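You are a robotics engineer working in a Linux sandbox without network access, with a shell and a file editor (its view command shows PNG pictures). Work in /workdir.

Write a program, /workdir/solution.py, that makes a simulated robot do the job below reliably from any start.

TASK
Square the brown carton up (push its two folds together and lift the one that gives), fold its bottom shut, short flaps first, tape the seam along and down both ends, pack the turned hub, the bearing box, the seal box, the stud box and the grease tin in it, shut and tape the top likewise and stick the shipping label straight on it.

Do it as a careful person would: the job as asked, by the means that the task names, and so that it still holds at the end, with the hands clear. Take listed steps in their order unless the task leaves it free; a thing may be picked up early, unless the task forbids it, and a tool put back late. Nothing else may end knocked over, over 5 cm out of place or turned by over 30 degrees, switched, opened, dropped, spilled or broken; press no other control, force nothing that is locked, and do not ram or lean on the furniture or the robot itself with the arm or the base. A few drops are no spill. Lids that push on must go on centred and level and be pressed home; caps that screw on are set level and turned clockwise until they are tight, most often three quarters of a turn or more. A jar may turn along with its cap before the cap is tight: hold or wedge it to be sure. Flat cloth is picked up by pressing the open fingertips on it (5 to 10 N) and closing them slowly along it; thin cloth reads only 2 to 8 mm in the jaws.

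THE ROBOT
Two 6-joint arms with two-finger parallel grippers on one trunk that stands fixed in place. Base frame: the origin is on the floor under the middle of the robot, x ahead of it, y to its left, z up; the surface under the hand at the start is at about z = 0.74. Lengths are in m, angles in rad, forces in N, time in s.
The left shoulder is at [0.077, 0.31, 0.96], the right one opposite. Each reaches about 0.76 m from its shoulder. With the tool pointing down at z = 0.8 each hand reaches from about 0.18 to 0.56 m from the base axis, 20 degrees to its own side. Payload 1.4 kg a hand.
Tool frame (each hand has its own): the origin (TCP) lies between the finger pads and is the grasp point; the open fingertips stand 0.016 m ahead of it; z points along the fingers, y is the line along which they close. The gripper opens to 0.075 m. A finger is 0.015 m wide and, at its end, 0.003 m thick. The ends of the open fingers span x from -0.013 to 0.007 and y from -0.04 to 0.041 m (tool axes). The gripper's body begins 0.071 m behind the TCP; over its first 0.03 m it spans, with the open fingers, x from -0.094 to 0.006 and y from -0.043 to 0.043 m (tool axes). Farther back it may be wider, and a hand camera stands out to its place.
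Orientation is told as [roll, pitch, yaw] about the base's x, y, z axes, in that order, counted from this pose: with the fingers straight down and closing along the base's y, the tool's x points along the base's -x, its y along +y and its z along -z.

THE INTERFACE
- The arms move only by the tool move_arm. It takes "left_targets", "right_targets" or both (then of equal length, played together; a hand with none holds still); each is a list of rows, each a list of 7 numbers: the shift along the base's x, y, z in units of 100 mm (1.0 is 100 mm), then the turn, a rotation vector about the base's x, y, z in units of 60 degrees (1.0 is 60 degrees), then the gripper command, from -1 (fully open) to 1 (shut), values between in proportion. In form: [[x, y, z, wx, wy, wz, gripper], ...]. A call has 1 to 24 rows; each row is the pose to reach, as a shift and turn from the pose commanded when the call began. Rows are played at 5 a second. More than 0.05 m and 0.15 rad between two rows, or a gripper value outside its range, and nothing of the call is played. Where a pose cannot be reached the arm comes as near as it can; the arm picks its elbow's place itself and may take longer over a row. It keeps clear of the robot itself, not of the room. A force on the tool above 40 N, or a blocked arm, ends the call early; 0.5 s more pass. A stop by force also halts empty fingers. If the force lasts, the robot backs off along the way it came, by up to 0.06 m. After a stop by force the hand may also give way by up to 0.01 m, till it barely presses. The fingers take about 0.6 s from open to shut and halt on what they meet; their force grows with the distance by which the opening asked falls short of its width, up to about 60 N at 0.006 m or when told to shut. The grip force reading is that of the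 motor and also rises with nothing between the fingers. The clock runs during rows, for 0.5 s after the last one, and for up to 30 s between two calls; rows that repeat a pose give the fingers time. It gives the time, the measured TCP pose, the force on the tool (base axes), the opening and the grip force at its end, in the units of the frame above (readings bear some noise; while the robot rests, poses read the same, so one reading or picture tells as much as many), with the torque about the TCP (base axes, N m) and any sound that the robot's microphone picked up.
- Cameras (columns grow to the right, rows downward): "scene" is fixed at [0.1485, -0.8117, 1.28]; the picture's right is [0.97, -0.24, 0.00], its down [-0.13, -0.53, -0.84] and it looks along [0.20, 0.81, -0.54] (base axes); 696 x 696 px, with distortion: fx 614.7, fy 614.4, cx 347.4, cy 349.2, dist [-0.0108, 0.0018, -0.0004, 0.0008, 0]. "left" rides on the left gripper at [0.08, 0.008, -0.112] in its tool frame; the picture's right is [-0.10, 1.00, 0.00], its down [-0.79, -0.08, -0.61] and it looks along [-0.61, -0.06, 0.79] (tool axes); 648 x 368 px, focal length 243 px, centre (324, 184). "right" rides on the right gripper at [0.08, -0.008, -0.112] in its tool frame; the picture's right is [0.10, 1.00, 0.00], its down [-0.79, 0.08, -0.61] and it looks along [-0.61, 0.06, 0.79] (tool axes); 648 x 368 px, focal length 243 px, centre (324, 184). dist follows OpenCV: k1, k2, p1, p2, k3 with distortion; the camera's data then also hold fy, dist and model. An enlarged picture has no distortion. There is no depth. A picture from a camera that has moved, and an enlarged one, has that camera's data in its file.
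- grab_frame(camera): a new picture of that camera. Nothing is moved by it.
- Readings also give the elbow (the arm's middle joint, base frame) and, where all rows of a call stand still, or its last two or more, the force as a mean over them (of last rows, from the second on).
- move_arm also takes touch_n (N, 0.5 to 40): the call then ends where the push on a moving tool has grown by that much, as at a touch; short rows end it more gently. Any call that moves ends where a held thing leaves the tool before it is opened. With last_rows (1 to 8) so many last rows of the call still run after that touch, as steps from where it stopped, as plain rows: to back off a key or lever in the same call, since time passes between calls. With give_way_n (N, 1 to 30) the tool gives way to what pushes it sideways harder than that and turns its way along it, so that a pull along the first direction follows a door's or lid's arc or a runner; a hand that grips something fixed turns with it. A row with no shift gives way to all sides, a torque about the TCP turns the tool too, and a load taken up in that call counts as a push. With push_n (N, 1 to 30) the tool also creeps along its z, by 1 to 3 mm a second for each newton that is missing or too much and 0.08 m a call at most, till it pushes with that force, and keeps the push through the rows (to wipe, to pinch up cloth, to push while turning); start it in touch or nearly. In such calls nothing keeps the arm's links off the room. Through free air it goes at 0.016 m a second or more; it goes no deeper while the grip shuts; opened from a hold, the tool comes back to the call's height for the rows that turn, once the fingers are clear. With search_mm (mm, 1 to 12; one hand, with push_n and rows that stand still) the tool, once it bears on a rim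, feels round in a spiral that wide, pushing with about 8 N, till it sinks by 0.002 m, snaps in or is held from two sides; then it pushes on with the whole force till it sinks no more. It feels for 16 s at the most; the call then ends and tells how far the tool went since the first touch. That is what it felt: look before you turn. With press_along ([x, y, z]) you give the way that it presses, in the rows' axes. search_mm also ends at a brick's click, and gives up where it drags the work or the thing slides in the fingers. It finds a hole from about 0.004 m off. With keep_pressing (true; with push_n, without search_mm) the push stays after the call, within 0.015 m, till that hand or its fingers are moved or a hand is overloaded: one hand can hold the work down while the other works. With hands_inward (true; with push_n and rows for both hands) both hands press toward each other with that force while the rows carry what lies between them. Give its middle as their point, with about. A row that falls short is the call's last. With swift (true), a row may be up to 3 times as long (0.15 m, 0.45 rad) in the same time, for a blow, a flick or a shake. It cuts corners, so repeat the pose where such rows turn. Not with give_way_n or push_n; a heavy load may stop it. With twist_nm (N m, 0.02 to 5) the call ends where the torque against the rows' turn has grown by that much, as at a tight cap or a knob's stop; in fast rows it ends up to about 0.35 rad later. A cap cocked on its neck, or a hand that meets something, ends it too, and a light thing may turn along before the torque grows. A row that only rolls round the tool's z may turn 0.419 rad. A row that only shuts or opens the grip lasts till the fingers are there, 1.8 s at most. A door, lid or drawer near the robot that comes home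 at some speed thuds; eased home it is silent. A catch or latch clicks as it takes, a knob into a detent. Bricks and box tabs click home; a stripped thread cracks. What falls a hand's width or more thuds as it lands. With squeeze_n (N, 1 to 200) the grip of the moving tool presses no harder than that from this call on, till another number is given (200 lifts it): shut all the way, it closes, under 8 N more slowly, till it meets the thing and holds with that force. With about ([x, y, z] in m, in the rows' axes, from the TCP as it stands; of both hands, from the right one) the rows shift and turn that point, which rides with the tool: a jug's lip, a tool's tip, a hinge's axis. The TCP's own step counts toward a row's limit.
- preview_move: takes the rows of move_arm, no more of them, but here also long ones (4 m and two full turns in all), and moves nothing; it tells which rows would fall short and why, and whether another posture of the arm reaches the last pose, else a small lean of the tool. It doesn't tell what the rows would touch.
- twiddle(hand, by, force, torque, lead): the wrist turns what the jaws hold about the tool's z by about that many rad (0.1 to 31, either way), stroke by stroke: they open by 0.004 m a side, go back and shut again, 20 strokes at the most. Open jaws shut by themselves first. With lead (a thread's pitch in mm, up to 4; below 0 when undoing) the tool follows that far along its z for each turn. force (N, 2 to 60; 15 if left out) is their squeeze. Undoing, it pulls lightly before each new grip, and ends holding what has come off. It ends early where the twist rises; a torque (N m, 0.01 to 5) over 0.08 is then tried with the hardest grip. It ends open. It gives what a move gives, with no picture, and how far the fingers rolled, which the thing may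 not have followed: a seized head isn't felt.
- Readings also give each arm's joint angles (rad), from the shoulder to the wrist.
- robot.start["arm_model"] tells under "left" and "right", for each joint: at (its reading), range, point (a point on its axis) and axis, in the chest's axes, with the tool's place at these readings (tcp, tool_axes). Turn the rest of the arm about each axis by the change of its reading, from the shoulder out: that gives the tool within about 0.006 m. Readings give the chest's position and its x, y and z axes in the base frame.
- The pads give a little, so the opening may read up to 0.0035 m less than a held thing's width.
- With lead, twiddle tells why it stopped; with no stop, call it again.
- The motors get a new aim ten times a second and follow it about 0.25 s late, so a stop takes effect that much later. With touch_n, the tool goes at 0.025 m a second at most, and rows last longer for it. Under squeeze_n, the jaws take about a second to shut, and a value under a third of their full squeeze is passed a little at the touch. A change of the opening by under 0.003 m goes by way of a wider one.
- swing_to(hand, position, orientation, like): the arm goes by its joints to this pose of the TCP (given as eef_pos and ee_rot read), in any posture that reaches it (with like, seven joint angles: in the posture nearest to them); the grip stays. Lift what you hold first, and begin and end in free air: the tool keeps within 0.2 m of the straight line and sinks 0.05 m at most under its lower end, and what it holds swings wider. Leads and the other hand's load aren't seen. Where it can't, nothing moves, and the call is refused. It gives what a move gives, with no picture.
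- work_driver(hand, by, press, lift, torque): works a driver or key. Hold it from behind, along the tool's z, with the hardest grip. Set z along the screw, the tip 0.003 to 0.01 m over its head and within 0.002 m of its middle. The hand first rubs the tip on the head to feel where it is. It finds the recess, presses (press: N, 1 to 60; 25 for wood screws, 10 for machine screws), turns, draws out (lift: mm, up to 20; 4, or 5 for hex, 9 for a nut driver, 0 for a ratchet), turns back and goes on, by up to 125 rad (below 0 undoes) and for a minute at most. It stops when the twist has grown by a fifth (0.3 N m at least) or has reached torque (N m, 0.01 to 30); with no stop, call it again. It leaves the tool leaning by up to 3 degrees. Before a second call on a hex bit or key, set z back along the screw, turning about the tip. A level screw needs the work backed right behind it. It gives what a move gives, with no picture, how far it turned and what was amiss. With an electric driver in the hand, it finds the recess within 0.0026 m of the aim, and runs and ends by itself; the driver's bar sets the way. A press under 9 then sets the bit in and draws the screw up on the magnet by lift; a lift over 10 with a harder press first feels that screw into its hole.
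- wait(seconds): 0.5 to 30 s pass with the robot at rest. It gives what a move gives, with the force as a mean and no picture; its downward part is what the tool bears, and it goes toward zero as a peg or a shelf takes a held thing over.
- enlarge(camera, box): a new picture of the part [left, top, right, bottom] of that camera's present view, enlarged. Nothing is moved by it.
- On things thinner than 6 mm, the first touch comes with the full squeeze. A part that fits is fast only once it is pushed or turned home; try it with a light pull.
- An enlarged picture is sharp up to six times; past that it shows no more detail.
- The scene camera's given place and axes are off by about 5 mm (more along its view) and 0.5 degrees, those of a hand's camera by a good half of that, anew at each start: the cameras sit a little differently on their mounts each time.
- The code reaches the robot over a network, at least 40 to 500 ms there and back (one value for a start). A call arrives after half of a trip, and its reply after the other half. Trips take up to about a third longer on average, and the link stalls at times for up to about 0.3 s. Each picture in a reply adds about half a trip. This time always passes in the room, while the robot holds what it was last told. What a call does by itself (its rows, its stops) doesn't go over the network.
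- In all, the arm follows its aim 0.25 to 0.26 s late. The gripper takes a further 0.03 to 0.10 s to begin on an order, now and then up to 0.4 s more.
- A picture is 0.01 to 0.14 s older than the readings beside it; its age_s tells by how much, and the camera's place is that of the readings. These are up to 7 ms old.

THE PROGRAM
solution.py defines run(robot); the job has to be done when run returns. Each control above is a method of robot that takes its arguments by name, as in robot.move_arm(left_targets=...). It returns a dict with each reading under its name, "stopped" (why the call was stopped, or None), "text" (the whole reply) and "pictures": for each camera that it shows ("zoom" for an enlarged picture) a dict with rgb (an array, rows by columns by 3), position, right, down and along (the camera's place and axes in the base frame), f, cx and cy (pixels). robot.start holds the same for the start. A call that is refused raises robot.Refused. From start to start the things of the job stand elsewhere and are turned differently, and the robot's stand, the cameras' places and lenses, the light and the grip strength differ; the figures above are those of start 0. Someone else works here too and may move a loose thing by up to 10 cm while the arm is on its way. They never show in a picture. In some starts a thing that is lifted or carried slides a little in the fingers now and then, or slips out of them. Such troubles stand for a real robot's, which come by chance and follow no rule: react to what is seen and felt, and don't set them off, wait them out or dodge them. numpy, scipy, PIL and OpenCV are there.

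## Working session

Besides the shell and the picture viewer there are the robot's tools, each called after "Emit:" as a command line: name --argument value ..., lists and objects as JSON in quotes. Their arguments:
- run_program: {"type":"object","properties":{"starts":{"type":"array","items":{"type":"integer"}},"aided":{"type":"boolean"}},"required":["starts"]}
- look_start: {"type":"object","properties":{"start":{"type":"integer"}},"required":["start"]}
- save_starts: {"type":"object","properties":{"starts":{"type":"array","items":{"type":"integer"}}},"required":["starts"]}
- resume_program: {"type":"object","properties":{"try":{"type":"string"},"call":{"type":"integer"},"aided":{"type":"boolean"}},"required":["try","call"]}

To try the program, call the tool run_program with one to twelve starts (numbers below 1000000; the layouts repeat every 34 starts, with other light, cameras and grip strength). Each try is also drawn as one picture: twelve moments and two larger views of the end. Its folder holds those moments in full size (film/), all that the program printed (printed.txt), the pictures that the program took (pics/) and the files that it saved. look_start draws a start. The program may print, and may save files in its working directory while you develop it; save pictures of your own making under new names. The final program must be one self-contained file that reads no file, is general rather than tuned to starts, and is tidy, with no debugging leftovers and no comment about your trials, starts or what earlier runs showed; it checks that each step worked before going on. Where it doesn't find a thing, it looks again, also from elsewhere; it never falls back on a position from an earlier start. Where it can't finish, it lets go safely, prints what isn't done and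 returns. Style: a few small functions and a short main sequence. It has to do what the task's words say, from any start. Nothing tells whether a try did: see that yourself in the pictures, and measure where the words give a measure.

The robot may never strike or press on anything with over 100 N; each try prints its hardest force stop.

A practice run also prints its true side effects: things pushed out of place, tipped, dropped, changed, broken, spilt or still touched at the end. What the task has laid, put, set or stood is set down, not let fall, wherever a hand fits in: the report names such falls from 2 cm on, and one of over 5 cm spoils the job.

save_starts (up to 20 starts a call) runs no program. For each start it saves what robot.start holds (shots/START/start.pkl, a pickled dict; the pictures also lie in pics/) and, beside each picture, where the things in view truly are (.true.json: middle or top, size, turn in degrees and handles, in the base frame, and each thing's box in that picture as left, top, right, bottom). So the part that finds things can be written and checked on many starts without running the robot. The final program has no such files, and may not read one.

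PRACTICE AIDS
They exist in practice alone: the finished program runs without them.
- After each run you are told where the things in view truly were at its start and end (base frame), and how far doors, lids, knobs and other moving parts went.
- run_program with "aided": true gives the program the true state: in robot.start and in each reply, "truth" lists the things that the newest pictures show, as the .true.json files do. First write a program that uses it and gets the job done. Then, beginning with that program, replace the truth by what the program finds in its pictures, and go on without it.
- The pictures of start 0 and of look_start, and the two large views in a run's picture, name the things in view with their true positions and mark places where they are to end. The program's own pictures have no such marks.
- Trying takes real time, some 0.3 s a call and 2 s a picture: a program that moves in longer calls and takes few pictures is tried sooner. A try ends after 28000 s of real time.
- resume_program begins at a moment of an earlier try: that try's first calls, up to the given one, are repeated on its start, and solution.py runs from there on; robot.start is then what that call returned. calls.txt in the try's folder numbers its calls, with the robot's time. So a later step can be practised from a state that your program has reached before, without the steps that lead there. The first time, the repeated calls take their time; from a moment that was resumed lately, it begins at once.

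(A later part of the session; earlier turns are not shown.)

```bash
cd /workdir; cat dev/core.py dev/rig.py
```

```text
from collections import namedtuple
from contextlib import suppress
from copy import copy

import numpy as np
import cv2
from scipy.ndimage import map_coordinates, uniform_filter1d
from scipy.sparse.csgraph import shortest_path
from scipy.spatial import ConvexHull
from scipy.spatial.transform import Rotation as Rot

TABLE = 0.74
DOWN = np.diag([-1.0, 1.0, -1.0])
X, Y, Z = np.eye(3)
OPEN, SHUT = -1.0, 1.0
FINGERTIP, NO_LOAD = 0.016 * Z, (0.0, np.zeros(3))
Aim = namedtuple('Aim', 'at R grip push', defaults=(None, None, None, np.zeros(3)))
Block = namedtuple('Block', 'at R half')
GRID = np.mgrid[-1:1:7j, -1:1:5j, -1:1:3j].reshape(3, -1).T
STIFFNESS = np.array([80.0, 80.0, 80.0, 10.0, 10.0, 10.0])


def vec(*a):
    return np.array(a, float)


def unit(v):
    return np.asarray(v, float) / np.linalg.norm(v)


def turn(axis, degrees):
    return Rot.from_rotvec(unit(axis) * np.radians(degrees)).as_matrix()


def rotvec(matrix):
    return Rot.from_matrix(matrix).as_rotvec()


def facing(heading, lean, roll=0.0):
    """Tool axes: fingers leaning from straight down toward a heading, rolled about themselves (degrees)."""
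    return turn(Z, heading) @ turn(Y, -lean) @ turn(Z, roll) @ DOWN


def heading(v):
    return np.degrees(np.arctan2(v[1], v[0]))


def sincos(degrees):
    return np.sin(np.radians(degrees)), np.cos(np.radians(degrees))


def gap(balls, blocks):
    """The least distance between balls (x, y, z, radius) and blocks."""
    at, R, half = map(np.array, zip(*blocks))
    beyond = np.abs((balls[:, :3] - at[:, None]) @ R) - half[:, None]
    return float((np.linalg.norm(np.maximum(beyond, 0), axis=2) - balls[:, 3]).min())


def clearance(blocks, others):
    """The least distance between two sets of blocks."""
    dots = lambda some: np.pad(np.vstack([at + (GRID * half) @ R.T for at, R, half in some]), ((0, 0), (0, 1)))
    return min(gap(dots(blocks), others), gap(dots(others), blocks))


def best_of(choices, ease, enough):
    """The first choice that is easy enough, or else the easiest; and its ease."""
    best, found = -np.inf, None
    for choice in choices:
        least = enough
        for value in ease(choice):
            least = min(least, value)
            if least <= best:
                break
        if least > best:
            best, found = least, choice
        if best >= enough:
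            break
    return found, best


class Spot:
    """A place on the table with a heading: u runs along it (a), v to its left (n), z up."""

    def __init__(self, at, degrees):
        self.at, self.heading, self.R = vec(at[0], at[1], TABLE), float(degrees), turn(Z, degrees)
        self.a, self.n = self.R[:, 0], self.R[:, 1]

    def __call__(self, u=0.0, v=0.0, z=0.0):
        return self.at + self.R @ (u, v, z)

    def block(self, size, u=0.0, v=0.0):
        return Block(self(u, v, size[2] / 2), self.R, vec(*size) / 2)

    def moved(self, u=0.0, v=0.0, degrees=0.0):
        return Spot(self(u, v), self.heading + degrees)

    def off(self, other):
        """How far apart two spots are, counting a turn by what it does 0.1 m from the middle."""
        return np.linalg.norm(self.at - other.at) + 0.1 * np.linalg.norm(self.a - other.a)

    def toward(self, other, share):
        return Spot(self.at + share * (other.at - self.at), self.heading + share * (other.heading - self.heading))


def jaws(width):
    """Gripper command for an opening in metres."""
    return float(np.clip(1 - 2 * width / 0.075, -1, 1))


def hand_balls(width):
    """Balls that fill a hand, in its own axes; the last two are the fingertips."""
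    body = [(-0.044, 0, -0.167, 0.038), (-0.044, 0, -0.125, 0.034), (0.08, 0, -0.112, 0.019), (0.035, 0, -0.112, 0.012)]
    body += [(x, y, -0.086, 0.02) for x in (-0.077, -0.044, -0.011) for y in (-0.026, 0.026)]
    fingers = ((-0.06, 0.01, -0.06, 0.015), (-0.012, 0.01, -0.055, 0.016), (-0.03, 0.005, -0.03, 0.011),
               (-0.005, 0.003, -0.02, 0.011), (-0.003, -0.003, 0.009, 0.007))
    return np.array(body + [(x, side * (width / 2 + out), z, r) for x, out, z, r in fingers for side in (1, -1)])


class Arm:
    """One arm: its readings, the pose last commanded and its kinematics."""

    def __init__(self, name, start):
        self.name = name
        model = start['arm_model'][name]
        real = [0, 1, 3, 4, 5, 6]
        chest, axes = vec(*start['chest position']), np.array(start['chest axes']).T
        self.zero = np.array(model['at'])[real]
        self.limits = np.array(model['range'])[real]
        self.points = np.array(model['point'])[real] @ axes.T + chest
        self.axes = np.array([unit(a) for a in np.array(model['axis'])[real] @ axes.T])
        self.home = (axes @ model['tcp'] + chest,
                     Rot.from_matrix(axes @ np.array(model['tool_axes']).T).as_matrix())
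        self.shoulder = vec(*self.points[0, :2], self.points[1, 2])
        self.offset, self.shift = np.zeros(6), np.zeros(3)
        self.read(start)
        self.tip, self.load, self.held, self.trim = FINGERTIP, NO_LOAD, np.zeros((0, 4)), np.zeros(6)
        self.reset(jaws(self.width))

    def read(self, reply):
        get = lambda key: np.array(reply[self.name + '_' + key], float)
        self.told = get('eef_pos'), Rot.from_euler('xyz', get('ee_rot')).as_matrix() @ DOWN
        self.force, self.width = get('force'), float(get('width'))
        self.q = get('joint angles')[[0, 1, 3, 4, 5, 6]]
        self.p, self.R = self.turned(self.told[0] + self.shift, self.told[1], self.q, self.offset)

    def chain(self, q):
        """Tool pose, and each joint's point and axis, at these joint angles."""
        R, t, points, axes = np.eye(3), np.zeros(3), [], []
        for point, axis, angle in zip(self.points, self.axes, q - self.zero):
            points.append(R @ point + t)
            axes.append(R @ axis)
            step = cv2.Rodrigues(axis * angle)[0]
            t = t + R @ (point - step @ point)
            R = R @ step
        return R @ self.home[0] + t, R @ self.home[1], np.array(points), np.array(axes)

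    @property
    def ends(self):
        """The true angles at which the joints' readings reach their limits."""
        return self.limits + self.offset[:, None]

    def levers(self, q):
        """How the tool shifts and turns with each joint."""
        p, _, points, axes = self.chain(q)
        return np.cross(axes, p - points).T, axes.T

    def turned(self, p, R, q, by):
        """A pose near the joint angles q, after the joints have turned by so much."""
        (here, faced), (there, turned) = self.chain(q)[:2], self.chain(q + by)[:2]
        return p + there - here, turned @ faced.T @ R

    def solve(self, p, R):
        """Joint angles for a pose, and how far (rad) the nearest joint stays from its end."""
        x, z = R[:, 0], R[:, 2]
        wrist = p - 0.1665 * z - 0.0437 * x - self.shoulder
        swing = np.arctan2(wrist[1], wrist[0])
        out = vec(np.cos(swing), np.sin(swing), 0)
        pitch = np.arctan2(-z[2], z @ out)
        far, high = wrist @ out - 0.0738 * np.cos(pitch) - 0.02, wrist[2] + 0.0738 * np.sin(pitch)
        stretch = (far ** 2 + high ** 2 - 0.264 ** 2 - 0.2522 ** 2) / (2 * 0.264 * 0.2522)
        bend = np.arccos(np.clip(stretch, -1, 1))
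        upper = np.arctan2(high, far) + np.arctan2(0.2522 * np.sin(bend), 0.264 + 0.2522 * np.cos(bend))
        side = np.sin(pitch) * out + np.cos(pitch) * Z
        mirror = np.sign(self.axes[0, 2])
        q = vec(mirror * swing, np.pi / 2 - upper, bend + 0.2402, pitch + upper - bend - 0.2402,
                np.pi / 2 - mirror * np.arcsin(np.clip(z @ np.cross(Z, out), -1, 1)),
                mirror * np.arctan2(np.cross(x, side) @ z, -side @ x))
        room = min((q - self.ends[:, 0]).min(), (self.ends[:, 1] - q).min(), bend - self.offset[2] - 0.15)
        return q, float(room if stretch < 1 else 1 - stretch - 0.15)

    def balls(self, q, grip):
        """Balls that fill the arm and what it holds; the last two are the fingertips."""
        p, R, points, _ = self.chain(q)
        links = np.vstack([np.linspace(points[2], points[3], 5), np.linspace(points[3], points[4], 3)[1:]])
        hand = np.vstack([self.held, hand_balls(0.0375 * (1 - grip))])
        return np.vstack([np.c_[links, np.full(len(links), 0.04)], np.c_[p + hand[:, :3] @ R.T, hand[:, 3]]])

    def confined(self, q, margin=0.0):
        return np.clip(q, *(self.ends + (margin, -margin)).T)

    def reachable(self, aim):
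        """The aim with the tool turned as little as it takes to bring it within reach."""
        R = aim.R
        for _ in range(40):
            p = aim.at - R @ self.tip
            q, room = self.solve(p, R)
            if room >= 0.03:
                break
            if q[2] - self.offset[2] < 0.43:
                R = turn(np.cross(R[:, 2], aim.at - self.shoulder), 2) @ R
            else:
                R = self.chain(self.confined(q, 0.035))[1]
        return aim._replace(R=R)

    def tool(self, aim):
        """The tool's pose for an aim of the working tip."""
        return aim.at - aim.R @ self.tip, aim.R

    def command(self, aim):
        """The pose to command for an aim, allowing for the joints' offsets and how they give under load and push."""
        p, R = self.tool(aim)
        q = self.confined(self.solve(p, R)[0])
        points, axes = self.chain(q)[2:]
        loads = ((self.load[0] * Z, p + R @ self.load[1]), (aim.push, aim.at))
        torque = sum(np.cross(axes, at - points) @ force for force, at in loads)
        p, R = self.turned(p, R, q, self.confined(q + torque / STIFFNESS, 0.015) - self.offset - q)
        return p - self.shift + self.trim[:3], Rot.from_rotvec(self.trim[3:]).as_matrix() @ R

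    def work_with(self, tip, load=NO_LOAD, held=()):
        """From now on aims place this point of the tool; load is a weight and where it hangs, held its balls."""
        self.aim = self.aim._replace(at=self.aim.at + self.aim.R @ (tip - self.tip))
        self.tip, self.load, self.held = tip, load, np.reshape(held, (-1, 4))

    def reset(self, grip):
        self.aim, self.sent = Aim(self.at, self.R, grip), self.told

    @property
    def at(self):
        return self.p + self.R @ self.tip


class Camera:
    """A picture with the place of the camera that took it."""

    def __init__(self, picture):
        self.rgb = np.asarray(picture['rgb'])
        self.at = np.array(picture['position'], float)
        axes = np.array([picture[k] for k in ('right', 'down', 'along')], float).T
        self.R = Rot.from_matrix(axes).as_matrix()
        self.K = np.array([[picture['f'], 0, picture['cx']],
                           [0, picture.get('fy', picture['f']), picture['cy']], [0, 0, 1.0]])
        self.dist = np.array(picture.get('dist', np.zeros(5)), float)

    def project(self, points):
        points = np.asarray(points, float)
        c = (points.reshape(-1, 3) - self.at) @ self.R
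        x, y = (c[:, :2] / np.maximum(c[:, 2:], 1e-4)).T
        k1, k2, p1, p2, k3 = self.dist
        r2 = np.minimum(x * x + y * y, 4.0)
        gain = 1 + r2 * (k1 + r2 * (k2 + r2 * k3))
        u = x * gain + 2 * p1 * x * y + p2 * (r2 + 2 * x * x)
        v = y * gain + p1 * (r2 + 2 * y * y) + 2 * p2 * x * y
        uv = np.c_[u, v] * np.diag(self.K)[:2] + self.K[:2, 2] - 0.5
        return uv.reshape(points.shape[:-1] + (2,))

    def rays(self, pixels):
        pixels = np.asarray(pixels, float).reshape(-1, 1, 2) + 0.5
        flat = cv2.undistortPoints(pixels, self.K, self.dist).reshape(-1, 2)
        return np.c_[flat, np.ones(len(flat))] @ self.R.T

    def on_plane(self, pixels, z):
        rays = self.rays(pixels)
        return self.at + rays * ((z - self.at[2]) / rays[:, 2])[:, None]
class Stuck(Exception):
    """A step that cannot be done."""


class Upset(Stuck):
    """A step that went amiss and may be tried again."""


def blend(a, b, share):
    """The aim that share of the way from aim a to aim b."""
    R = Rot.from_rotvec(share * rotvec(b.R @ a.R.T)).as_matrix() @ a.R
    return Aim(a.at + share * (b.at - a.at), R, b.grip, a.push + share * (b.push - a.push))


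def after(last, aim):
    """An aim in which what was left out stays as it was."""
    return Aim(*(old if new is None else new for old, new in zip(last, aim)))


def steps_between(a, b, speed, spin):
    """How many rows it takes from one pose to another."""
    return int(np.ceil(5 * max(np.linalg.norm(b[0] - a[0]) / speed,
                               np.linalg.norm(rotvec(b[1] @ a[1].T)) / spin, 0.01)))


class Rig:
    """Both arms and the cameras."""

    def __init__(self, robot):
        self.robot = robot
        self.left, self.right = Arm('left', robot.start), Arm('right', robot.start)
        self.arms = (self.left, self.right)
        self.reply, self.eyes = robot.start, Eyes(robot, self.arms)
        self.blocks = {'table': Block(vec(0.6, 0, TABLE - 0.1), np.eye(3), vec(0.4, 1, 0.1)),
                       'bench': Block(vec(0, 0, 0.77), np.eye(3), vec(0.165, 0.48, 0.1))}

    def note(self, reply):
        self.reply = reply
        for arm in self.arms:
            arm.read(reply)
        return reply

    def play(self, aims, **options):
        """Play equally many aims for one or both arms as rows; a call that ends early is an upset."""
        rows, last = {arm: [] for arm in aims}, {arm: arm.sent for arm in aims}
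        for step in zip(*aims.values()):
            step = [arm.reachable(aim) for arm, aim in zip(aims, step)]
            sent = {arm: arm.command(aim) for arm, aim in zip(aims, step)}
            count = max(steps_between(last[arm], sent[arm], 0.245, 0.74) for arm in aims)
            for arm, aim in zip(aims, step):
                ends = [Aim(*pose, aim.grip, aim.push) for pose in (last[arm], sent[arm])]
                rows[arm] += [(blend(*ends, (k + 1) / count), aim) for k in range(count)]
            last = sent
        for first in range(0, len(rows[arm]), 24):
            targets = {arm.name + '_targets': [
                [*((row.at - arm.sent[0]) * 10).tolist(), *(rotvec(row.R @ arm.sent[1].T) / np.radians(60)).tolist(),
                 row.grip] for row, _ in part[first:first + 24]] for arm, part in rows.items()}
            reply = self.note(self.robot.move_arm(**targets, **options))
            for arm, part in rows.items():
                row, arm.aim = part[first:first + 24][-1]
                arm.sent = row[:2]
                self.trace(arm, reply)  # DEV
            trouble = reply['stopped'] or next((key for key in reply if 'out of reach' in key), None)
            if trouble:
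                for arm in rows:
                    self.relax(arm)
                raise Upset(trouble)

    def relax(self, arm):
        """Command an arm to stand where it is, so that the next rows start from a known pose."""
        with suppress(self.robot.Refused):
            angles = Rot.from_matrix(arm.told[1] @ DOWN).as_euler('xyz')
            told = arm.told
            self.note(self.robot.swing_to(hand=arm.name, position=arm.told[0].tolist(), orientation=angles.tolist(),
                                          like=np.insert(arm.q, 2, 0).tolist()))
        arm.reset(arm.aim.grip)
        arm.sent, arm.trim = told, np.zeros(6)
        self.trace(arm, self.reply)  # DEV

    def follow(self, paths, speed=0.2, spin=0.7, hold=0, **options):
        """Move arms together in straight lines through equally many aims each."""
        aims = {arm: [arm.aim] for arm in paths}
        for step in zip(*paths.values()):
            legs = {arm: (aims[arm][-1], after(aims[arm][-1], to)) for arm, to in zip(paths, step)}
            count = max(steps_between(arm.command(a), arm.command(b), speed, spin) for arm, (a, b) in legs.items())
            for arm, (a, b) in legs.items():
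                aims[arm] += [blend(a, b, (k + 1) / count) for k in range(count)]
        self.play({arm: part[1:] + part[-1:] * hold for arm, part in aims.items()}, **options)

    def others(self, but=()):
        return [block for name, block in self.blocks.items() if name not in but]

    def ease(self, arm, aim, blocks):
        """How freely an arm stands at an aim: the room of its joints (rad) or of its body (dm), whichever is less."""
        q, room = arm.solve(*arm.tool(aim))
        if room < 0:
            return room
        sent = arm.solve(*arm.command(aim))[0] if aim.push.any() else q - arm.offset
        return min(room, 10 * gap(arm.balls(q, aim.grip)[:-2], blocks), 10 * gap(arm.balls(sent, aim.grip), [self.blocks['bench']]))

    def easiest(self, arm, styles, aims, blocks, enough):
        """Of several styles, each of which gives some aims, the first easy enough or else the easiest; and its ease."""
        return best_of(styles, lambda style: (self.ease(arm, aim, blocks) for aim in aims(style)), enough)

    def partner(self, arm, margin=0.0):
        """Blocks that fill the other arm."""
        other = self.arms[arm is self.left]
        points = other.chain(other.q)[2]
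        balls = np.vstack([np.c_[np.linspace(points[1], points[2], 4)[:3], np.full(3, 0.04)],
                           other.balls(other.q, SHUT)[:len(other.held) + 17:2]])
        return [Block(ball[:3], np.eye(3), np.full(3, ball[3] + margin)) for ball in balls]

    def route(self, arm, goal, margin):
        """Joint angles that lead an arm round the known things and the other arm to a goal."""
        blocks = self.others() + self.partner(arm, margin)
        ends = (arm.aim, goal)
        vias = [arm.reachable(aim._replace(at=aim.at + up * Z - back * aim.R[:, 2]))
                for aim in ends for up, back in ((0.05, 0), (0.11, 0), (0.18, 0), (0.02, 0.06), (0.1, 0.08))]
        vias += [Aim(arm.shoulder + (x, y, 0.08), facing(np.degrees(np.arctan2(y, x)), 35))
                 for x, y in ((0.36, 0), (0.3, -0.2), (0.3, 0.2))]
        nodes = np.array([arm.confined(arm.solve(*arm.tool(aim))[0], 0.03) for aim in (*ends, *vias)])
        room = lambda q: gap(arm.balls(q, goal.grip), blocks)
        need = np.minimum([room(q) - 0.003 for q in nodes[:2]], 0.025)
        cost = np.linalg.norm((nodes[:, None] - nodes) * (2, 2, 2, 1, 1, 0.5), axis=2) + 0.2
        tried = set()
        while True:
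            before = shortest_path(cost, indices=1, return_predecessors=True)[1]
            way = [0]
            while way[-1] != 1:
                way.append(before[way[-1]])
            fresh = [leg for leg in zip(way, way[1:]) if leg not in tried]
            if not fresh:
                return nodes[way]
            for i, j in fresh:
                tried |= {(i, j), (j, i)}
                steps = np.linspace(nodes[i], nodes[j], int(cost[i, j] / 0.1) + 2)
                wanted = np.min([need[k] + 0.06 * np.linalg.norm(steps - nodes[k], axis=1) for k in (0, 1)], axis=0)
                lack = (np.minimum(wanted, 0.025) - [room(q) for q in steps]).max()
                cost[i, j] = cost[j, i] = cost[i, j] + 2000 * max(lack, 0)

    def travel(self, goals):
        """Move arms through free air, one after the other and by their joints, which keeps the way within reach."""
        goals = {arm: arm.reachable(after(arm.aim, goal)) for arm, goal in goals.items()}
        crowded = lambda arm: -gap(arm.balls(arm.solve(*arm.tool(goals[arm]))[0], SHUT), self.partner(arm))
        for arm in sorted(goals, key=crowded):
            goal = goals[arm]
            for margin in (0.01, 0.04, 0.07):
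                way = self.route(arm, goal, margin)
                poses = [arm.chain(q)[:2] for a, b in zip(way, way[1:])
                         for q in np.linspace(a, b, int(np.abs((b - a) * (1.4, 1.4, 1.4, 1, 1, 1)).max() / 0.13) + 2)[1:]]
                arm.trim = np.zeros(6)
                try:
                    self.play({arm: [Aim(p + R @ arm.tip, R, goal.grip) for p, R in poses[:-1]] + [goal]})
                    break
                except Upset as trouble:
                    if margin > 0.05 or 'out of reach' not in str(trouble):
                        raise

    def go(self, arm, at=None, R=None, grip=None, push=np.zeros(3), **options):
        self.follow({arm: [Aim(at, R, grip, push)]}, **options)

    def shift(self, arm, by, **options):
        self.go(arm, arm.aim.at + by, **options)

    def steer(self, arm, *ways):
        """Allow, in the next moves, for how far an arm has strayed along directions in which nothing holds it."""
        arm.trim = arm.trim + 0.7 * np.r_[sum(((arm.aim.at - arm.at) @ way) * way for way in ways), np.zeros(3)]

    def settle(self, *arms, within=0.0015, tries=3):
        """Take out sag and friction, so that arms in free air stand where they were sent."""
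        for _ in range(tries):
            off = {arm: np.r_[arm.tool(arm.aim)[0] - arm.p, rotvec(arm.aim.R @ arm.R.T)] for arm in arms}
            off = {arm: error for arm, error in off.items()
                   if np.linalg.norm(error[:3]) > within or np.linalg.norm(error[3:]) > 0.025}
            if not off:
                return
            for arm, error in off.items():
                arm.trim = arm.trim + 0.8 * error
            self.play({arm: [arm.aim] for arm in off})
```

```bash
cd /workdir; cat dev/box.py dev/tape.py
```

```text
def park(rig, *arms):
    rig.travel({arm: Aim(arm.shoulder + (0.3, 0.2 * arm.shoulder[1], 0.06), facing(0, 20), OPEN) for arm in arms})


def arrive(rig, goals):
    """Bring the hands near the carton and make sure that it still stands where it stood."""
    before = rig.carton.spot
    rig.travel(goals)
    if see_carton(rig).spot.off(before) > 0.025:
        raise Upset('the carton has been moved')
    return rig.carton


def withdraw(rig):
    """Draw the empty hands back and up from whatever they touch."""
    for arm in rig.arms:
        if not len(arm.held):
            arm.work_with(FINGERTIP)
            back = arm.at - 0.04 * arm.R[:, 2] + 0.01 * Z
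            with suppress(Upset):
                rig.follow({arm: [Aim(arm.at), Aim(back), Aim(back + 0.06 * Z)]}, speed=0.08)


def until(rig, task, done, step, tries=5):
    """Repeat a step till it has done its work."""
    for _ in range(tries):
        if done():
            return
        try:
            step()
        except Upset as trouble:
            log('note', task, trouble)  # DEV
            withdraw(rig)
            see_carton(rig)
    if not done():
        raise Stuck(f'could not {task}')


def drag_flat(rig, goal):
    """Slide the flat carton under two fingertips."""
    L, R = rig.arms
    flat, holds = rig.carton.base, {L: (-0.06, facing(-50, 35)), R: (0.17, facing(15, 25))}
    pull = lambda u: 2.5 * (goal(u) - flat(u)) / max(np.linalg.norm(goal(u) - flat(u)), 0.02)
    aims = lambda spot, z, press=0, drag=0: {
        arm: Aim(spot(u, 0, z), faced, SHUT, drag * pull(u) - press * Z) for arm, (u, faced) in holds.items()}
    both = lambda steps, **how: rig.follow({arm: [step[arm] for step in steps] for arm in holds}, **how)
    flat = arrive(rig, aims(flat, 0.06)).base
    both([aims(flat, 0.03)])
    rig.settle(L, R)
    both([aims(flat, 0.013), aims(flat, 0.013, 6)], speed=0.06, hold=1)
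    both([aims(flat.toward(goal, s), 0.013, 6, 1) for s in np.linspace(0, 1, 6)], speed=0.07, hold=1)
    both([aims(goal, 0.013, 6), aims(goal, 0.016), aims(goal, 0.07)], speed=0.1)
    see_carton(rig, flat_carton(goal), flat_carton(flat))


def opening_hands(rig, flat, gaping):
    """How the left hand is to pin the lip and the right one to lift the fold, and how easy that is."""
    L, R = rig.arms
    near = rig.others(('table', 'carton'))
    pins = [(lean, off) for off in (15, 25, 35, 45, 55) for lean in ((38, 34, 30, 42) if gaping else (28, 24, 33))]
    pin = lambda style: facing(flat.heading + 90 - style[1], style[0], -90)
    hook = lambda lean: facing(flat.heading + 175, lean, -90)
    style, left = rig.easiest(L, pins, lambda s: [Aim(flat(0.018, -0.132, 0.02), pin(s), SHUT), Aim(flat(0.018, -0.105), pin(s), SHUT, -14 * Z)], near, 0.08)
    lean, right = rig.easiest(R, (38, 33, 28, 23), lambda s: [Aim(flat(u, -0.03, z), hook(s), jaws(0.04)) for u, z in ((0.3, 0), (0, 0.09))], near, 0.15)
    return pin(style), hook(lean), min(left, right)


def swing_open(rig):
    """Pin the lower flap with the left hand; the right pushes the right fold in and lifts it.

    Of a flat carton only a narrow lip can be pinned, so it is opened a little. Once it gapes, it is opened fully."""
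    L, R = rig.arms
    flat, wall = rig.carton.base, rig.carton.wall
    gaping = wall > 5
    arc = lambda angle, r: hinge + r * (sincos(angle)[0] * Z + sincos(angle)[1] * flat.a)
    pin, hook, ease = opening_hands(rig, flat, gaping)
    log('hook', np.degrees(np.arccos(-hook[2, 2])).round(), 'pin', np.degrees(np.arccos(-pin[2, 2])).round(), heading(pin[:, 2]).round(), round(ease, 2))  # DEV
    R.work_with(FINGERTIP - 0.02 * Y)
    hinge = flat(0.105, -0.03)
    flat = arrive(rig, {L: Aim(flat(0.018, -0.132, 0.06), pin, SHUT), R: Aim(arc(max(wall - 25, 0), 0.175) + 0.07 * Z, hook, jaws(0.04))}).base
    lip, hinge, n = flat(0.018, -0.132), flat(0.105, -0.03), flat.n
    fold = arc(max(wall - 25, 0), 0.175)
    rig.follow({L: [Aim(lip + 0.02 * Z)], R: [Aim(fold + 0.02 * Z)]}, speed=0.1)
    rig.settle(L, R)
    if gaping:
        lip[2], hinge[2] = rig.floors
        rig.follow({L: [Aim(lip + 0.012 * Z), Aim(lip + 0.028 * n + 0.01 * Z)], R: [Aim(arc(max(wall - 25, 2), 0.175))] * 2}, speed=0.05)
        rig.settle(L, within=0.002)
        hold = lip + 0.03 * n + 0.002 * Z
        rig.go(L, hold, push=-14 * Z, speed=0.03, spin=0.15, hold=1)
    else:
        rig.follow({L: [Aim(lip, push=-2 * Z)], R: [Aim(fold, push=-2 * Z)]}, speed=0.03, hold=1)
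        lip[2], hinge[2] = rig.floors = L.at[2], R.at[2]
        rig.follow({L: [Aim(lip + 0.02 * Z), Aim(lip + 0.005 * Z)], R: [Aim(arc(0, 0.175) + 0.025 * Z)] * 2}, speed=0.04)
        rig.settle(L, within=0.001)
        hold = lip + 0.028 * n + 0.002 * Z
        rig.follow({L: [Aim(lip + 0.016 * n + 0.005 * Z), Aim(lip + 0.028 * n, push=n - 3 * Z), Aim(hold, push=n - 13 * Z)]},
                   speed=0.03, spin=0.15, hold=1)
    log('lip height', 1000 * (L.at[2] - lip[2]), rig.floors)  # DEV
    flat = see_carton(rig).base
    hinge = flat(0.105, -0.03, hinge[2] - TABLE)
    inward = unit((L.at - arc(0, 0.15)) * (1, 1, 0))
    if gaping:
        steps = [(max(wall - 25, 2), 0.165, 0)] + [(angle, 0.139, 2) for angle in np.arange(max(wall - 10, 4), 66, 5)]
        steps += [(angle, 0.135, 3) for angle in range(70, 141, 10)]
        rig.follow({L: [Aim(hold, push=-14 * Z - 0.7 * push * inward) for _, _, push in steps],
                    R: [Aim(arc(angle, r), push=push * inward) for angle, r, push in steps]}, speed=0.06, hold=1)
        shot(rig, 'max', flat(0, 0, .05))  # DEV
        rig.robot.wait(seconds=5)
        back = [arc(angle, 0.135) for angle in range(130, 69, -10)] + [arc(60, 0.15), arc(60, 0.17), arc(60, 0.2)]
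    else:
        rig.follow({R: [Aim(arc(0, 0.17) + 0.02 * Z), Aim(arc(0, 0.17), push=-Z),
                        Aim(arc(0, 0.143), push=3 * inward - Z)]}, speed=0.04, hold=1)
        hinge = R.at - 0.148 * flat.a
        rig.follow({R: [Aim(arc(angle, 0.145), push=2.5 * inward) for angle in range(5, 36, 5)]}, speed=0.03, hold=5)
        shot(rig, 'gape', flat(0, 0, .05))  # DEV
        back = [arc(15, 0.148), arc(8, 0.165), arc(15, 0.18)]
    rig.follow({R: [Aim(at) for at in back], L: [Aim(hold, push=-13 * Z)] * len(back)}, speed=0.08)
    rig.follow({L: [Aim(L.at + 0.006 * Z - 0.003 * n), Aim(lip + 0.02 * Z), Aim(lip + 0.06 * Z)]}, speed=0.08)
    R.work_with(FINGERTIP)
    see_carton(rig, *map(rig.carton.opened, (75, 45, 15) if gaping else (12, 2)))


def square(rig, station):
    def step():
        if rig.carton.wall <= 5 and rig.carton.base.off(station) > 0.02:
            drag_flat(rig, station)
        else:
            swing_open(rig)
    until(rig, 'square the carton up', lambda: rig.carton.wall > 62, step, 9)


class Carry:
    """A way to clamp the carton's end walls, lift it, roll it about its length and set it down as the goal shows.

    The left hand's two fingertips turn the carton; the right hand's tip is the pivot."""

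    def __init__(self, rig, carton, goal, roll=0, lift=0.012):
        self.carton, self.goal, self.roll, self.lift = carton, goal, roll, lift
        marks = [(0, 0.035), (1, 0.035)] + [(share, 0) for share in np.linspace(0, 1, 7)]
        middle, spin = (carton.spot.heading + goal.spot.heading) / 2 + 180, roll / 2 if abs(roll) > 90 else roll
        spins = sorted(range(-120, 121, 10), key=lambda value: abs(value - spin))
        styles = ([(0, lean, spin) for spin in spins for lean in (65, 75, 55, 88)],
                  [(middle - off, lean, spin) for off in (0, 15, 30, 45, 60) for lean in (60, 50, 70) for spin in (0, -45, 45, -90, 90)])
        near = [rig.others(['carton']) + [Block(spot(0, 0, z), spot.R, vec(0.098, 0.14, 0.14))]
                for spot, _, z in (self.place(share) for share, _ in marks)]
        self.styles, self.ease = {}, np.inf
        for arm, choices in zip(rig.arms, styles):
            eases = lambda style: (rig.ease(arm, self.aim(arm, style, *mark), blocks) for mark, blocks in zip(marks, near))
            self.styles[arm], ease = best_of(choices, eases, 0.15)
            self.ease = min(self.ease, ease)

    def place(self, share):
        done = np.clip(1.5 * share - 0.25, 0, 1)
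        sine, cosine = sincos(abs(self.roll) * done)
        height = self.carton.middle * max(cosine, 0) + (self.goal.middle * sine if abs(self.roll) == 90 else WIDE / 2 * sine + self.goal.middle * max(-cosine, 0))
        return self.carton.spot.toward(self.goal.spot, done), self.roll * done, height + self.lift * min(1, 6 * share, 6 - 6 * share)

    def aim(self, arm, style, share, away=0.0, press=0.0):
        spot, turned, z = self.place(share)
        if arm.name == 'left':
            faced = turn(spot.a, style[2] - turned) @ facing(spot.heading, style[1])
            return Aim(spot(-LONG / 2 - away, 0, z), faced, jaws(0.06), press * spot.a)
        return Aim(spot(LONG / 2 + away, 0, z), facing(*style), SHUT, -press * spot.a)


def carry(rig, goal, roll=0, lift=0.012, force=4.5):
    way = Carry(rig, rig.carton, goal, roll, lift)
    log('carry', list(way.styles.values()), '%.2f' % way.ease)  # DEV
    both = lambda steps, **how: rig.follow({arm: [way.aim(arm, style, *s) for s in steps] for arm, style in way.styles.items()}, **how)
    way.carton = arrive(rig, {arm: way.aim(arm, style, 0, 0.035) for arm, style in way.styles.items()})
    both([(0, 0.02)])
    rig.settle(*rig.arms)
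    both([(0, 0.002), (0, 0, force)], speed=0.04, hold=1)
    both([(share, 0, force) for share in np.linspace(0, 1, 19)[1:]], speed=0.1, spin=0.5, hold=1)
    shot(rig, 'down', goal.spot(0, 0, .1))  # DEV
    both([(1, 0.002), (1, 0.035)], speed=0.05)
    see_carton(rig, goal, way.carton)


def bring(rig, station):
    """Have the standing carton at a station, its walls square."""
    there = lambda: rig.carton.spot.off(station) < 0.03 and abs(rig.carton.wall - 90) < 7
    until(rig, 'move the carton', there, lambda: carry(rig, rig.carton._replace(spot=station, wall=90)), 3)


def flap_tip(hinge, out, angle, lever):
    """A point on a flap that is folded inward by an angle."""
    sine, cosine = sincos(angle)
    return hinge + lever * (cosine * Z - sine * out)


def flap_push(out, angle, stiffness):
    """The force that a flap takes at this angle, near its edge."""
    sine, cosine = sincos(angle)
    return -stiffness * (angle >= 0) * min(2.5 + 0.058 * angle, 7) * (cosine * out + sine * Z)


def short_aim(carton, arm, style, angle, stiffness=0.85, lever=0.06):
    out = carton.spot.a * (-1 if arm.name == 'left' else 1)
    faced = facing(heading(-out) + style[0], np.interp(angle, (0, 70), (style[1], 30)), style[2])
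    return Aim(flap_tip(carton.spot(0, 0.008, carton.rim) + 0.107 * out, out, angle, lever), faced, SHUT, flap_push(out, angle, stiffness))


def short_styles(rig, carton):
    near = rig.others(['carton']) + [carton.spot.block((LONG - 0.01, WIDE - 0.01, carton.rim - 0.05))]
    return {arm: rig.easiest(arm, [(off, lean, roll) for off in offs for lean in (55, 45, 35) for roll in (0, -20, 20)],
                             lambda style: [short_aim(carton, arm, style, angle) for angle in (-25, 30, 70, 140)], near, 0.06)
            for arm, offs in zip(rig.arms, ((0, 10, 20), (0, -10, -20, -30, -40)))}


def fold_short(rig, upto=140):
    """Fold both short flaps at once, so that the pushes cancel, and too far, as they spring back."""
    styles = short_styles(rig, rig.carton)
    log('fold', list(styles.values()))  # DEV
    aims = lambda *pose: {arm: short_aim(rig.carton, arm, style, *pose) for arm, (style, _) in styles.items()}
    both = lambda steps, **how: rig.follow({arm: [aims(*step)[arm] for step in steps] for arm in rig.arms}, **how)
    first = min(rig.carton.flaps[1], rig.carton.flaps[3], 0)
    arrive(rig, aims(first - 15, 0, 0.11))
    both([(first - 25,)], speed=0.12)
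    rig.settle(*rig.arms)
    both([(angle,) for angle in (*np.arange(first, 55, 15), *np.linspace(60, upto, 5))], speed=0.06, spin=0.3, hold=1)
    rig.robot.wait(seconds=6)
    shot(rig, 'max', rig.carton.spot(0, 0, .1))  # DEV
    both([(angle, 0) for angle in np.linspace(upto - 20, 30, 4)] + [(15, 0, 0.1)], speed=0.1)
    see_carton(rig, *(rig.carton.bent((1, 3), angle) for angle in (88, 60, 20)))


def long_aim(hinge, out, style, angle, lever=0.06):
    aside = np.interp(angle, (50, 90), (0, 0.025)) * np.cross(Z, out)
    faced = facing(heading(-out) + style[0], np.interp(angle, (0, 70), (style[1], 42)), style[2])
    return Aim(flap_tip(hinge, out, angle, lever) + aside, faced, SHUT)


def long_styles(rig, carton):
    near = rig.others(['carton']) + [carton.spot.block((LONG - 0.01, WIDE - 0.01, carton.middle))]
    aims = lambda side: lambda style: [long_aim(carton.spot(0, 0.08 * side, carton.rim), side * carton.spot.n, style, angle) for angle in (-25, 30, 90)]
    styles = [(off, lean, roll) for off in (45, 55, 65, 35) for lean in (55, 45, 65) for roll in (0, -20, 20)]
    return {arm: rig.easiest(arm, styles, aims(side), near, 0.06) for arm, side in zip(rig.arms, (1, -1))}


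def fold_long(rig):
    """Crease the far flap while the right hand backs the carton, then the near one while the left holds it down."""
    L, R = rig.arms
    styles, box = long_styles(rig, rig.carton), rig.carton.spot
    log('fold', list(styles.values()))  # DEV
    n, outs = box.n, {L: box.n, R: -box.n}
    hinges_of = lambda carton: {arm: carton.spot(0, 0, carton.rim + 0.003) + 0.08 * out for arm, out in outs.items()}
    aim = lambda arm, *pose: long_aim(hinges[arm], outs[arm], styles[arm][0], *pose)
    backing = lambda *pose: aim(R, *pose)._replace(R=facing(box.heading + 110, 55))

    def fold(worker, helper, hold, give):
        out, angle, force, start = outs[worker], 0.0, 5.5, hinges[worker] - (helper.at @ n) * n
        for _ in range(9):
            sine, cosine = sincos(angle)
            hinge = lambda: start + (helper.at @ n) * n - give * (0.3 + 0.7 * cosine) * out
            hinges[worker] = hinge()
            rig.follow({worker: [aim(worker, min(angle + 22, 90), 0.064)._replace(push=-force * (cosine * out + sine * Z))],
                        helper: [hold._replace(push=hold.push + force * cosine * out)]}, speed=0.06, hold=1)
            reach = worker.at - hinge()
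            before, angle = angle, max(np.degrees(np.arctan2(-reach @ out, reach[2])), 0)
            log('note %.0f %.0f r%.3f' % (angle, force, np.hypot(reach @ out, reach[2])))  # DEV
            if angle > 80:
                return
            force = min(force + (2 if angle < before + 10 else 0.5), 12)

    hinges = hinges_of(rig.carton)
    hinges = hinges_of(arrive(rig, {L: aim(L, -15, 0.11), R: backing(-50, 0.05)}))
    rig.follow({L: [aim(L, -25)], R: [backing(-45, 0.035)]}, speed=0.12)
    rig.settle(L, R)
    rig.follow({L: [aim(L, 0)._replace(push=-2 * n)], R: [backing(0, 0.025)._replace(push=2 * n)]}, speed=0.05, hold=1)
    hinges[L] = hinges[L] + ((R.at - R.aim.at) @ n) * n
    fold(L, R, Aim(R.aim.at), 0.014)
    hinges[R] = hinges[L] - 0.16 * n
    pin = aim(L, 90, 0.057)._replace(push=-14 * Z)
    rig.follow({L: [pin] * 2, R: [backing(-40, 0.045), aim(R, -15)]}, speed=0.08)
    fold(R, L, pin, 0.006)
    rig.robot.wait(seconds=4)
    shot(rig, 'folded', box(0, 0, .15), .35)  # DEV
    rig.follow({arm: [aim(arm, *pose) for pose in ((75,), (50,), (20, 0.1))] for arm in rig.arms}, speed=0.1)
    see_carton(rig, *(rig.carton.bent((0, 2), angles) for angles in ((50, 50), (10, 50), (10, 10))))


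GUN_BALLS = np.array([(0.037 + 0.03 * c, 0.0085 + 0.03 * s, 0, 0.03) for s, c in map(sincos, range(0, 360, 45))]
                     + [(0.1415, -0.0505, z, 0.014) for z in (-0.014, 0.014)] + [(0.115, -0.025, 0, 0.027)]
                     + [(u, -0.017, 0, 0.018) for u in (-0.138, -0.11, -0.08, -0.05)])
ROLLER, GUN_MASS = vec(0.1415, -0.0505, 0), vec(0.03, 0, 0)
Grasp = namedtuple('Grasp', 'at R')
PLAIN = Grasp(vec(-0.045, -0.017, 0), facing(0, 30))
REVERSED = Grasp(vec(-0.057, -0.017, 0), facing(0, 15, 180))


def grasp_aim(gun, grasp, up=0.0):
    return Aim(gun(*grasp.at[:2], GUN_HEIGHT + up), gun.R @ grasp.R, OPEN)


def hold_gun(rig, grasp):
    """From now on the right arm's aims place the roller."""
    rig.grasp, local = grasp, lambda p: (p - grasp.at) @ grasp.R
    rig.right.work_with(local(ROLLER), (4.2, local(GUN_MASS)), np.c_[local(GUN_BALLS[:, :3]), GUN_BALLS[:, 3]])


def see_grasp(rig):
    """Measure how the gun sits in the hand."""
    R = rig.right
    axes = R.R @ rig.grasp.R.T
    pose = lambda x: (R.p + axes @ (x[:3] - Rot.from_rotvec(x[3:]).apply(rig.grasp.at)), axes @ Rot.from_rotvec(x[3:]).as_matrix())
    R.held = R.held[:0]
    views = [rig.eyes.close_up(pose(np.zeros(6))[0], 0.4)] + [rig.eyes.hand(arm) for arm in rig.arms]
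    found = fit(views, lambda x: gun_solids(*pose(x)), np.zeros(6), vec(0.01, 0.005, 0.01, 0.04, 0.12, 0.04), (24, 16, 10, 6, 4, 3))
    at, axes = pose(found.numbers * (found.quality > 0.3))
    log('gun in hand q%.2f' % found.quality, found.numbers[:3] * 1000, np.degrees(found.numbers[3:]), 'err', TRUTH.get('red tape gun') and ((at - TRUTH['red tape gun']['centre']) * 1000).round())  # DEV
    hold_gun(rig, Grasp((R.p - at) @ axes, axes.T @ R.R))


def take_gun(rig, grasp):
    """Grip the lying gun by its handle and lift it."""
    R = rig.right
    R.work_with(np.zeros(3))
    for _ in range(3):
        before = rig.gun
        rig.travel({R: grasp_aim(before, grasp, 0.08)})
        if see_gun(rig, before).off(before) < 0.02:
            break
    rig.follow({R: [grasp_aim(rig.gun, grasp, 0.03)]}, speed=0.1)
    rig.settle(R)
    rig.follow({R: [grasp_aim(rig.gun, grasp)]}, speed=0.1)
    rig.settle(R)
    rig.go(R, grip=SHUT, hold=3)
    if not 0.012 < R.width < 0.03:
        rig.go(R, grip=OPEN, hold=2)
        raise Upset('the tape gun is not in the hand')
    hold_gun(rig, grasp)
    del rig.blocks['roll'], rig.blocks['handle']
    rig.shift(R, 0.07 * Z, speed=0.1)
    see_grasp(rig)


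def lay_gun(rig, spot):
    """Set the gun down flat and let go."""
    R = rig.right
    lying = lambda up: Aim(spot(*ROLLER[:2], GUN_HEIGHT + up), spot.R @ rig.grasp.R)
    rig.travel({R: lying(0.07)})
    rig.follow({R: [lying(0.015)]}, speed=0.1)
    rig.settle(R)
    rig.follow({R: [lying(0.0)]}, speed=0.05)
    R.work_with(np.zeros(3))
    rig.go(R, speed=0.05, spin=0.2)
    rig.go(R, grip=OPEN, hold=2)
    rig.shift(R, 0.08 * Z)
    R.work_with(FINGERTIP)
    see_gun(rig, spot)


def gun_rest(rig):
    """A place far to the right where the gun can be taken both ways."""
    R, near = rig.right, rig.others(('table', 'carton', 'roll', 'handle'))

    def eases(spot):
        yield 10 * (spot(-0.1)[0] - rig.low[0]) + 0.1
        yield 10 * gap(np.c_[spot(0, 0, GUN_HEIGHT) + GUN_BALLS[:, :3] @ spot.R.T, GUN_BALLS[:, 3]], near + [rig.carton.hull()])
        yield from (rig.ease(R, grasp_aim(spot, grasp, up), near) for grasp in (REVERSED, PLAIN) for up in (0, 0.08))
    R.work_with(np.zeros(3))
    rests = [Spot((x, y), way) for y in np.arange(-0.72, -0.5, 0.02) for way in range(20, 80, 10) for x in rig.low[0] + vec(0.1, 0.07, 0.13)]
    rest, ease = best_of(rests, eases, 0.12)
    log('gun rest', rest.at, rest.heading, ease)  # DEV
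    R.work_with(FINGERTIP)
    return rest


def move_gun(rig, spot):
    def step():
        if not len(rig.right.held):
            take_gun(rig, PLAIN)
        lay_gun(rig, spot)
    until(rig, 'move the tape gun', lambda: not len(rig.right.held) and rig.gun.off(spot) < 0.025, step, 4)


def roller_aim(rig, carton, u, z, dip, push=np.zeros(3)):
    """The aim for the roller at u along the seam and z over the top, the gun's head dipped by so many degrees."""
    return Aim(carton.spot(u, 0, carton.rim + 0.002 + z), carton.spot.R @ turn(Y, dip) @ turn(X, 90) @ rig.grasp.R, SHUT, push)


def astride_aim(carton, up, width, press=0.0, back=0.0):
    """The aim for the left hand with a finger on each long flap."""
    return Aim(carton.spot(-0.075 - back, 0, carton.rim + 0.002 + up), facing(carton.spot.heading, 40), jaws(width), -press * Z)


def steadying_aim(carton, up=0.0, press=0.0, against=0.0):
    """The aim for the left hand on the far long flap, out of the gun's way."""
    return Aim(carton.spot(0.01, 0.038, carton.rim + 0.002 + up), facing(carton.spot.heading - 42, 66), SHUT, -press * Z - against * carton.spot.a)


def hold_flaps(rig):
    """Press both long flaps flat with the left hand, while the gun waits at the right end."""
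    L, R = rig.arms
    carton = arrive(rig, {L: astride_aim(rig.carton, 0.085, 0.075), R: roller_aim(rig, rig.carton, LONG / 2 + 0.06, -0.035, 90)})
    rig.settle(L)
    for step in (((0.05, 0.075), (0.035, 0.068, 5), (0.026, 0.056, 9)), ((0.014, 0.044, 13),), ((0.002, 0.03, 16),) * 2):
        rig.follow({L: [astride_aim(carton, *pose) for pose in step]}, speed=0.06)
    if min(see_carton(rig, carton.bent((0, 2), 88), carton.bent((0, 2), 60)).flaps[[0, 2]]) < 80:
        raise Upset('the long flaps do not go down')


def run_tape(rig):
    """Run the roller up one end, along the seam and down the other end, and cut the tape there."""
    L, R = rig.arms
    carton, box, end = rig.carton, rig.carton.spot, (LONG + BOARD) / 2 + 0.012
    a, height = box.a, carton.rim + 0.002

    def roll(poses, push, *free):
        for pose in poses:
            rig.follow({R: [roller_aim(rig, carton, *pose, push)]}, speed=0.05, spin=0.4)
            rig.steer(R, box.n, *free)
            log('gun', ((R.at - box(0, 0, height)) @ box.R * 1000).round(), (R.force @ box.R).round(), rig.reply.get('heard', ''))  # DEV

    rig.follow({R: [roller_aim(rig, carton, end + 0.018, -0.05, 90)]}, speed=0.06)
    see_grasp(rig)
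    rig.follow({R: [roller_aim(rig, carton, end + 0.01, -0.05, 90)]}, speed=0.06)
    rig.settle(R, within=0.003)
    roll([(end, z, 90) for z in (-0.05, -0.03, -0.012)], -5 * a, Z)
    roll([(end, 0.004, 90), (end - 0.012, 0.016, 90)], -1.5 * a)
    rig.follow({L: [astride_aim(carton, 0.002, 0.03, 13)]})
    roll([(end - 0.02, 0.012, 90)], -4 * Z, a)
    roll([(u, 0.012, 85) for u in (0.08, 0.055, 0.03, 0.0)], -8 * Z, a)
    shot(rig, 'half', box(0, 0, height), .35)  # DEV
    rig.follow({L: [astride_aim(carton, 0.005, 0.03), astride_aim(carton, 0.035, 0.03, 0, 0.01), Aim(box(-0.1, 0.09, height + 0.05), steadying_aim(carton).R),
                    Aim(box(-0.03, 0.12, height + 0.05), grip=SHUT)]}, speed=0.12)
    roll([(-0.025, 0.012, 70), (-0.05, 0.012, 55), (-0.075, 0.012, 40)], -8 * Z, a)
    rig.follow({L: [steadying_aim(carton, 0.025)]}, speed=0.12)
    rig.settle(L, within=0.003)
    rig.follow({L: [steadying_aim(carton, 0, 11)]}, speed=0.05)
    roll([(-0.09, 0.012, 32), (-0.1, 0.012, 32)], -6 * Z, a)
    shot(rig, 'steady', box(0, 0, height), .35)  # DEV
    roll([(-0.1, 0.014, 32), (-end - 0.01, 0.012, 32), (-end - 0.01, -0.004, 32), (-end - 0.006, -0.017, 32)], 0 * a, a, Z)
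    shot(rig, 'over', box(-end, 0, height), .25)  # DEV
    roll([(-end, -0.018, 32)], 2 * a, Z)
    rig.follow({L: [steadying_aim(carton, 0, 11, 3)], R: [roller_aim(rig, carton, -end, -0.02, 32, 5 * a)]}, speed=0.05)
    roll([(-end, z, 32) for z in (-0.022, -0.037, -0.052)], 5 * a, Z)
    shot(rig, 'finish', box(-end, 0, height), .25)  # DEV
    roll([(-end, -0.054, 48), (-end - 0.004, -0.054, 62)], 4 * a, Z)
    rig.follow({L: [steadying_aim(carton, 0, 11)], R: [roller_aim(rig, carton, -end - 0.01, -0.054, 62)]}, speed=0.05)
    roll([(-end - 0.03, -0.05, 65), (-end - 0.06, -0.02, 70), (-end - 0.06, 0.04, 70)], 0 * a)
    rig.follow({L: [steadying_aim(carton, 0.004), steadying_aim(carton, 0.05)]}, speed=0.1)
    see_carton(rig, carton.bent((0, 2), 90), carton.bent((0, 2), 50))
    rig.travel({L: Aim(box(-0.17, 0.12, height + 0.1), facing(box.heading - 25, 35), OPEN)}); rig.eyes.hand(L)  # DEV
```

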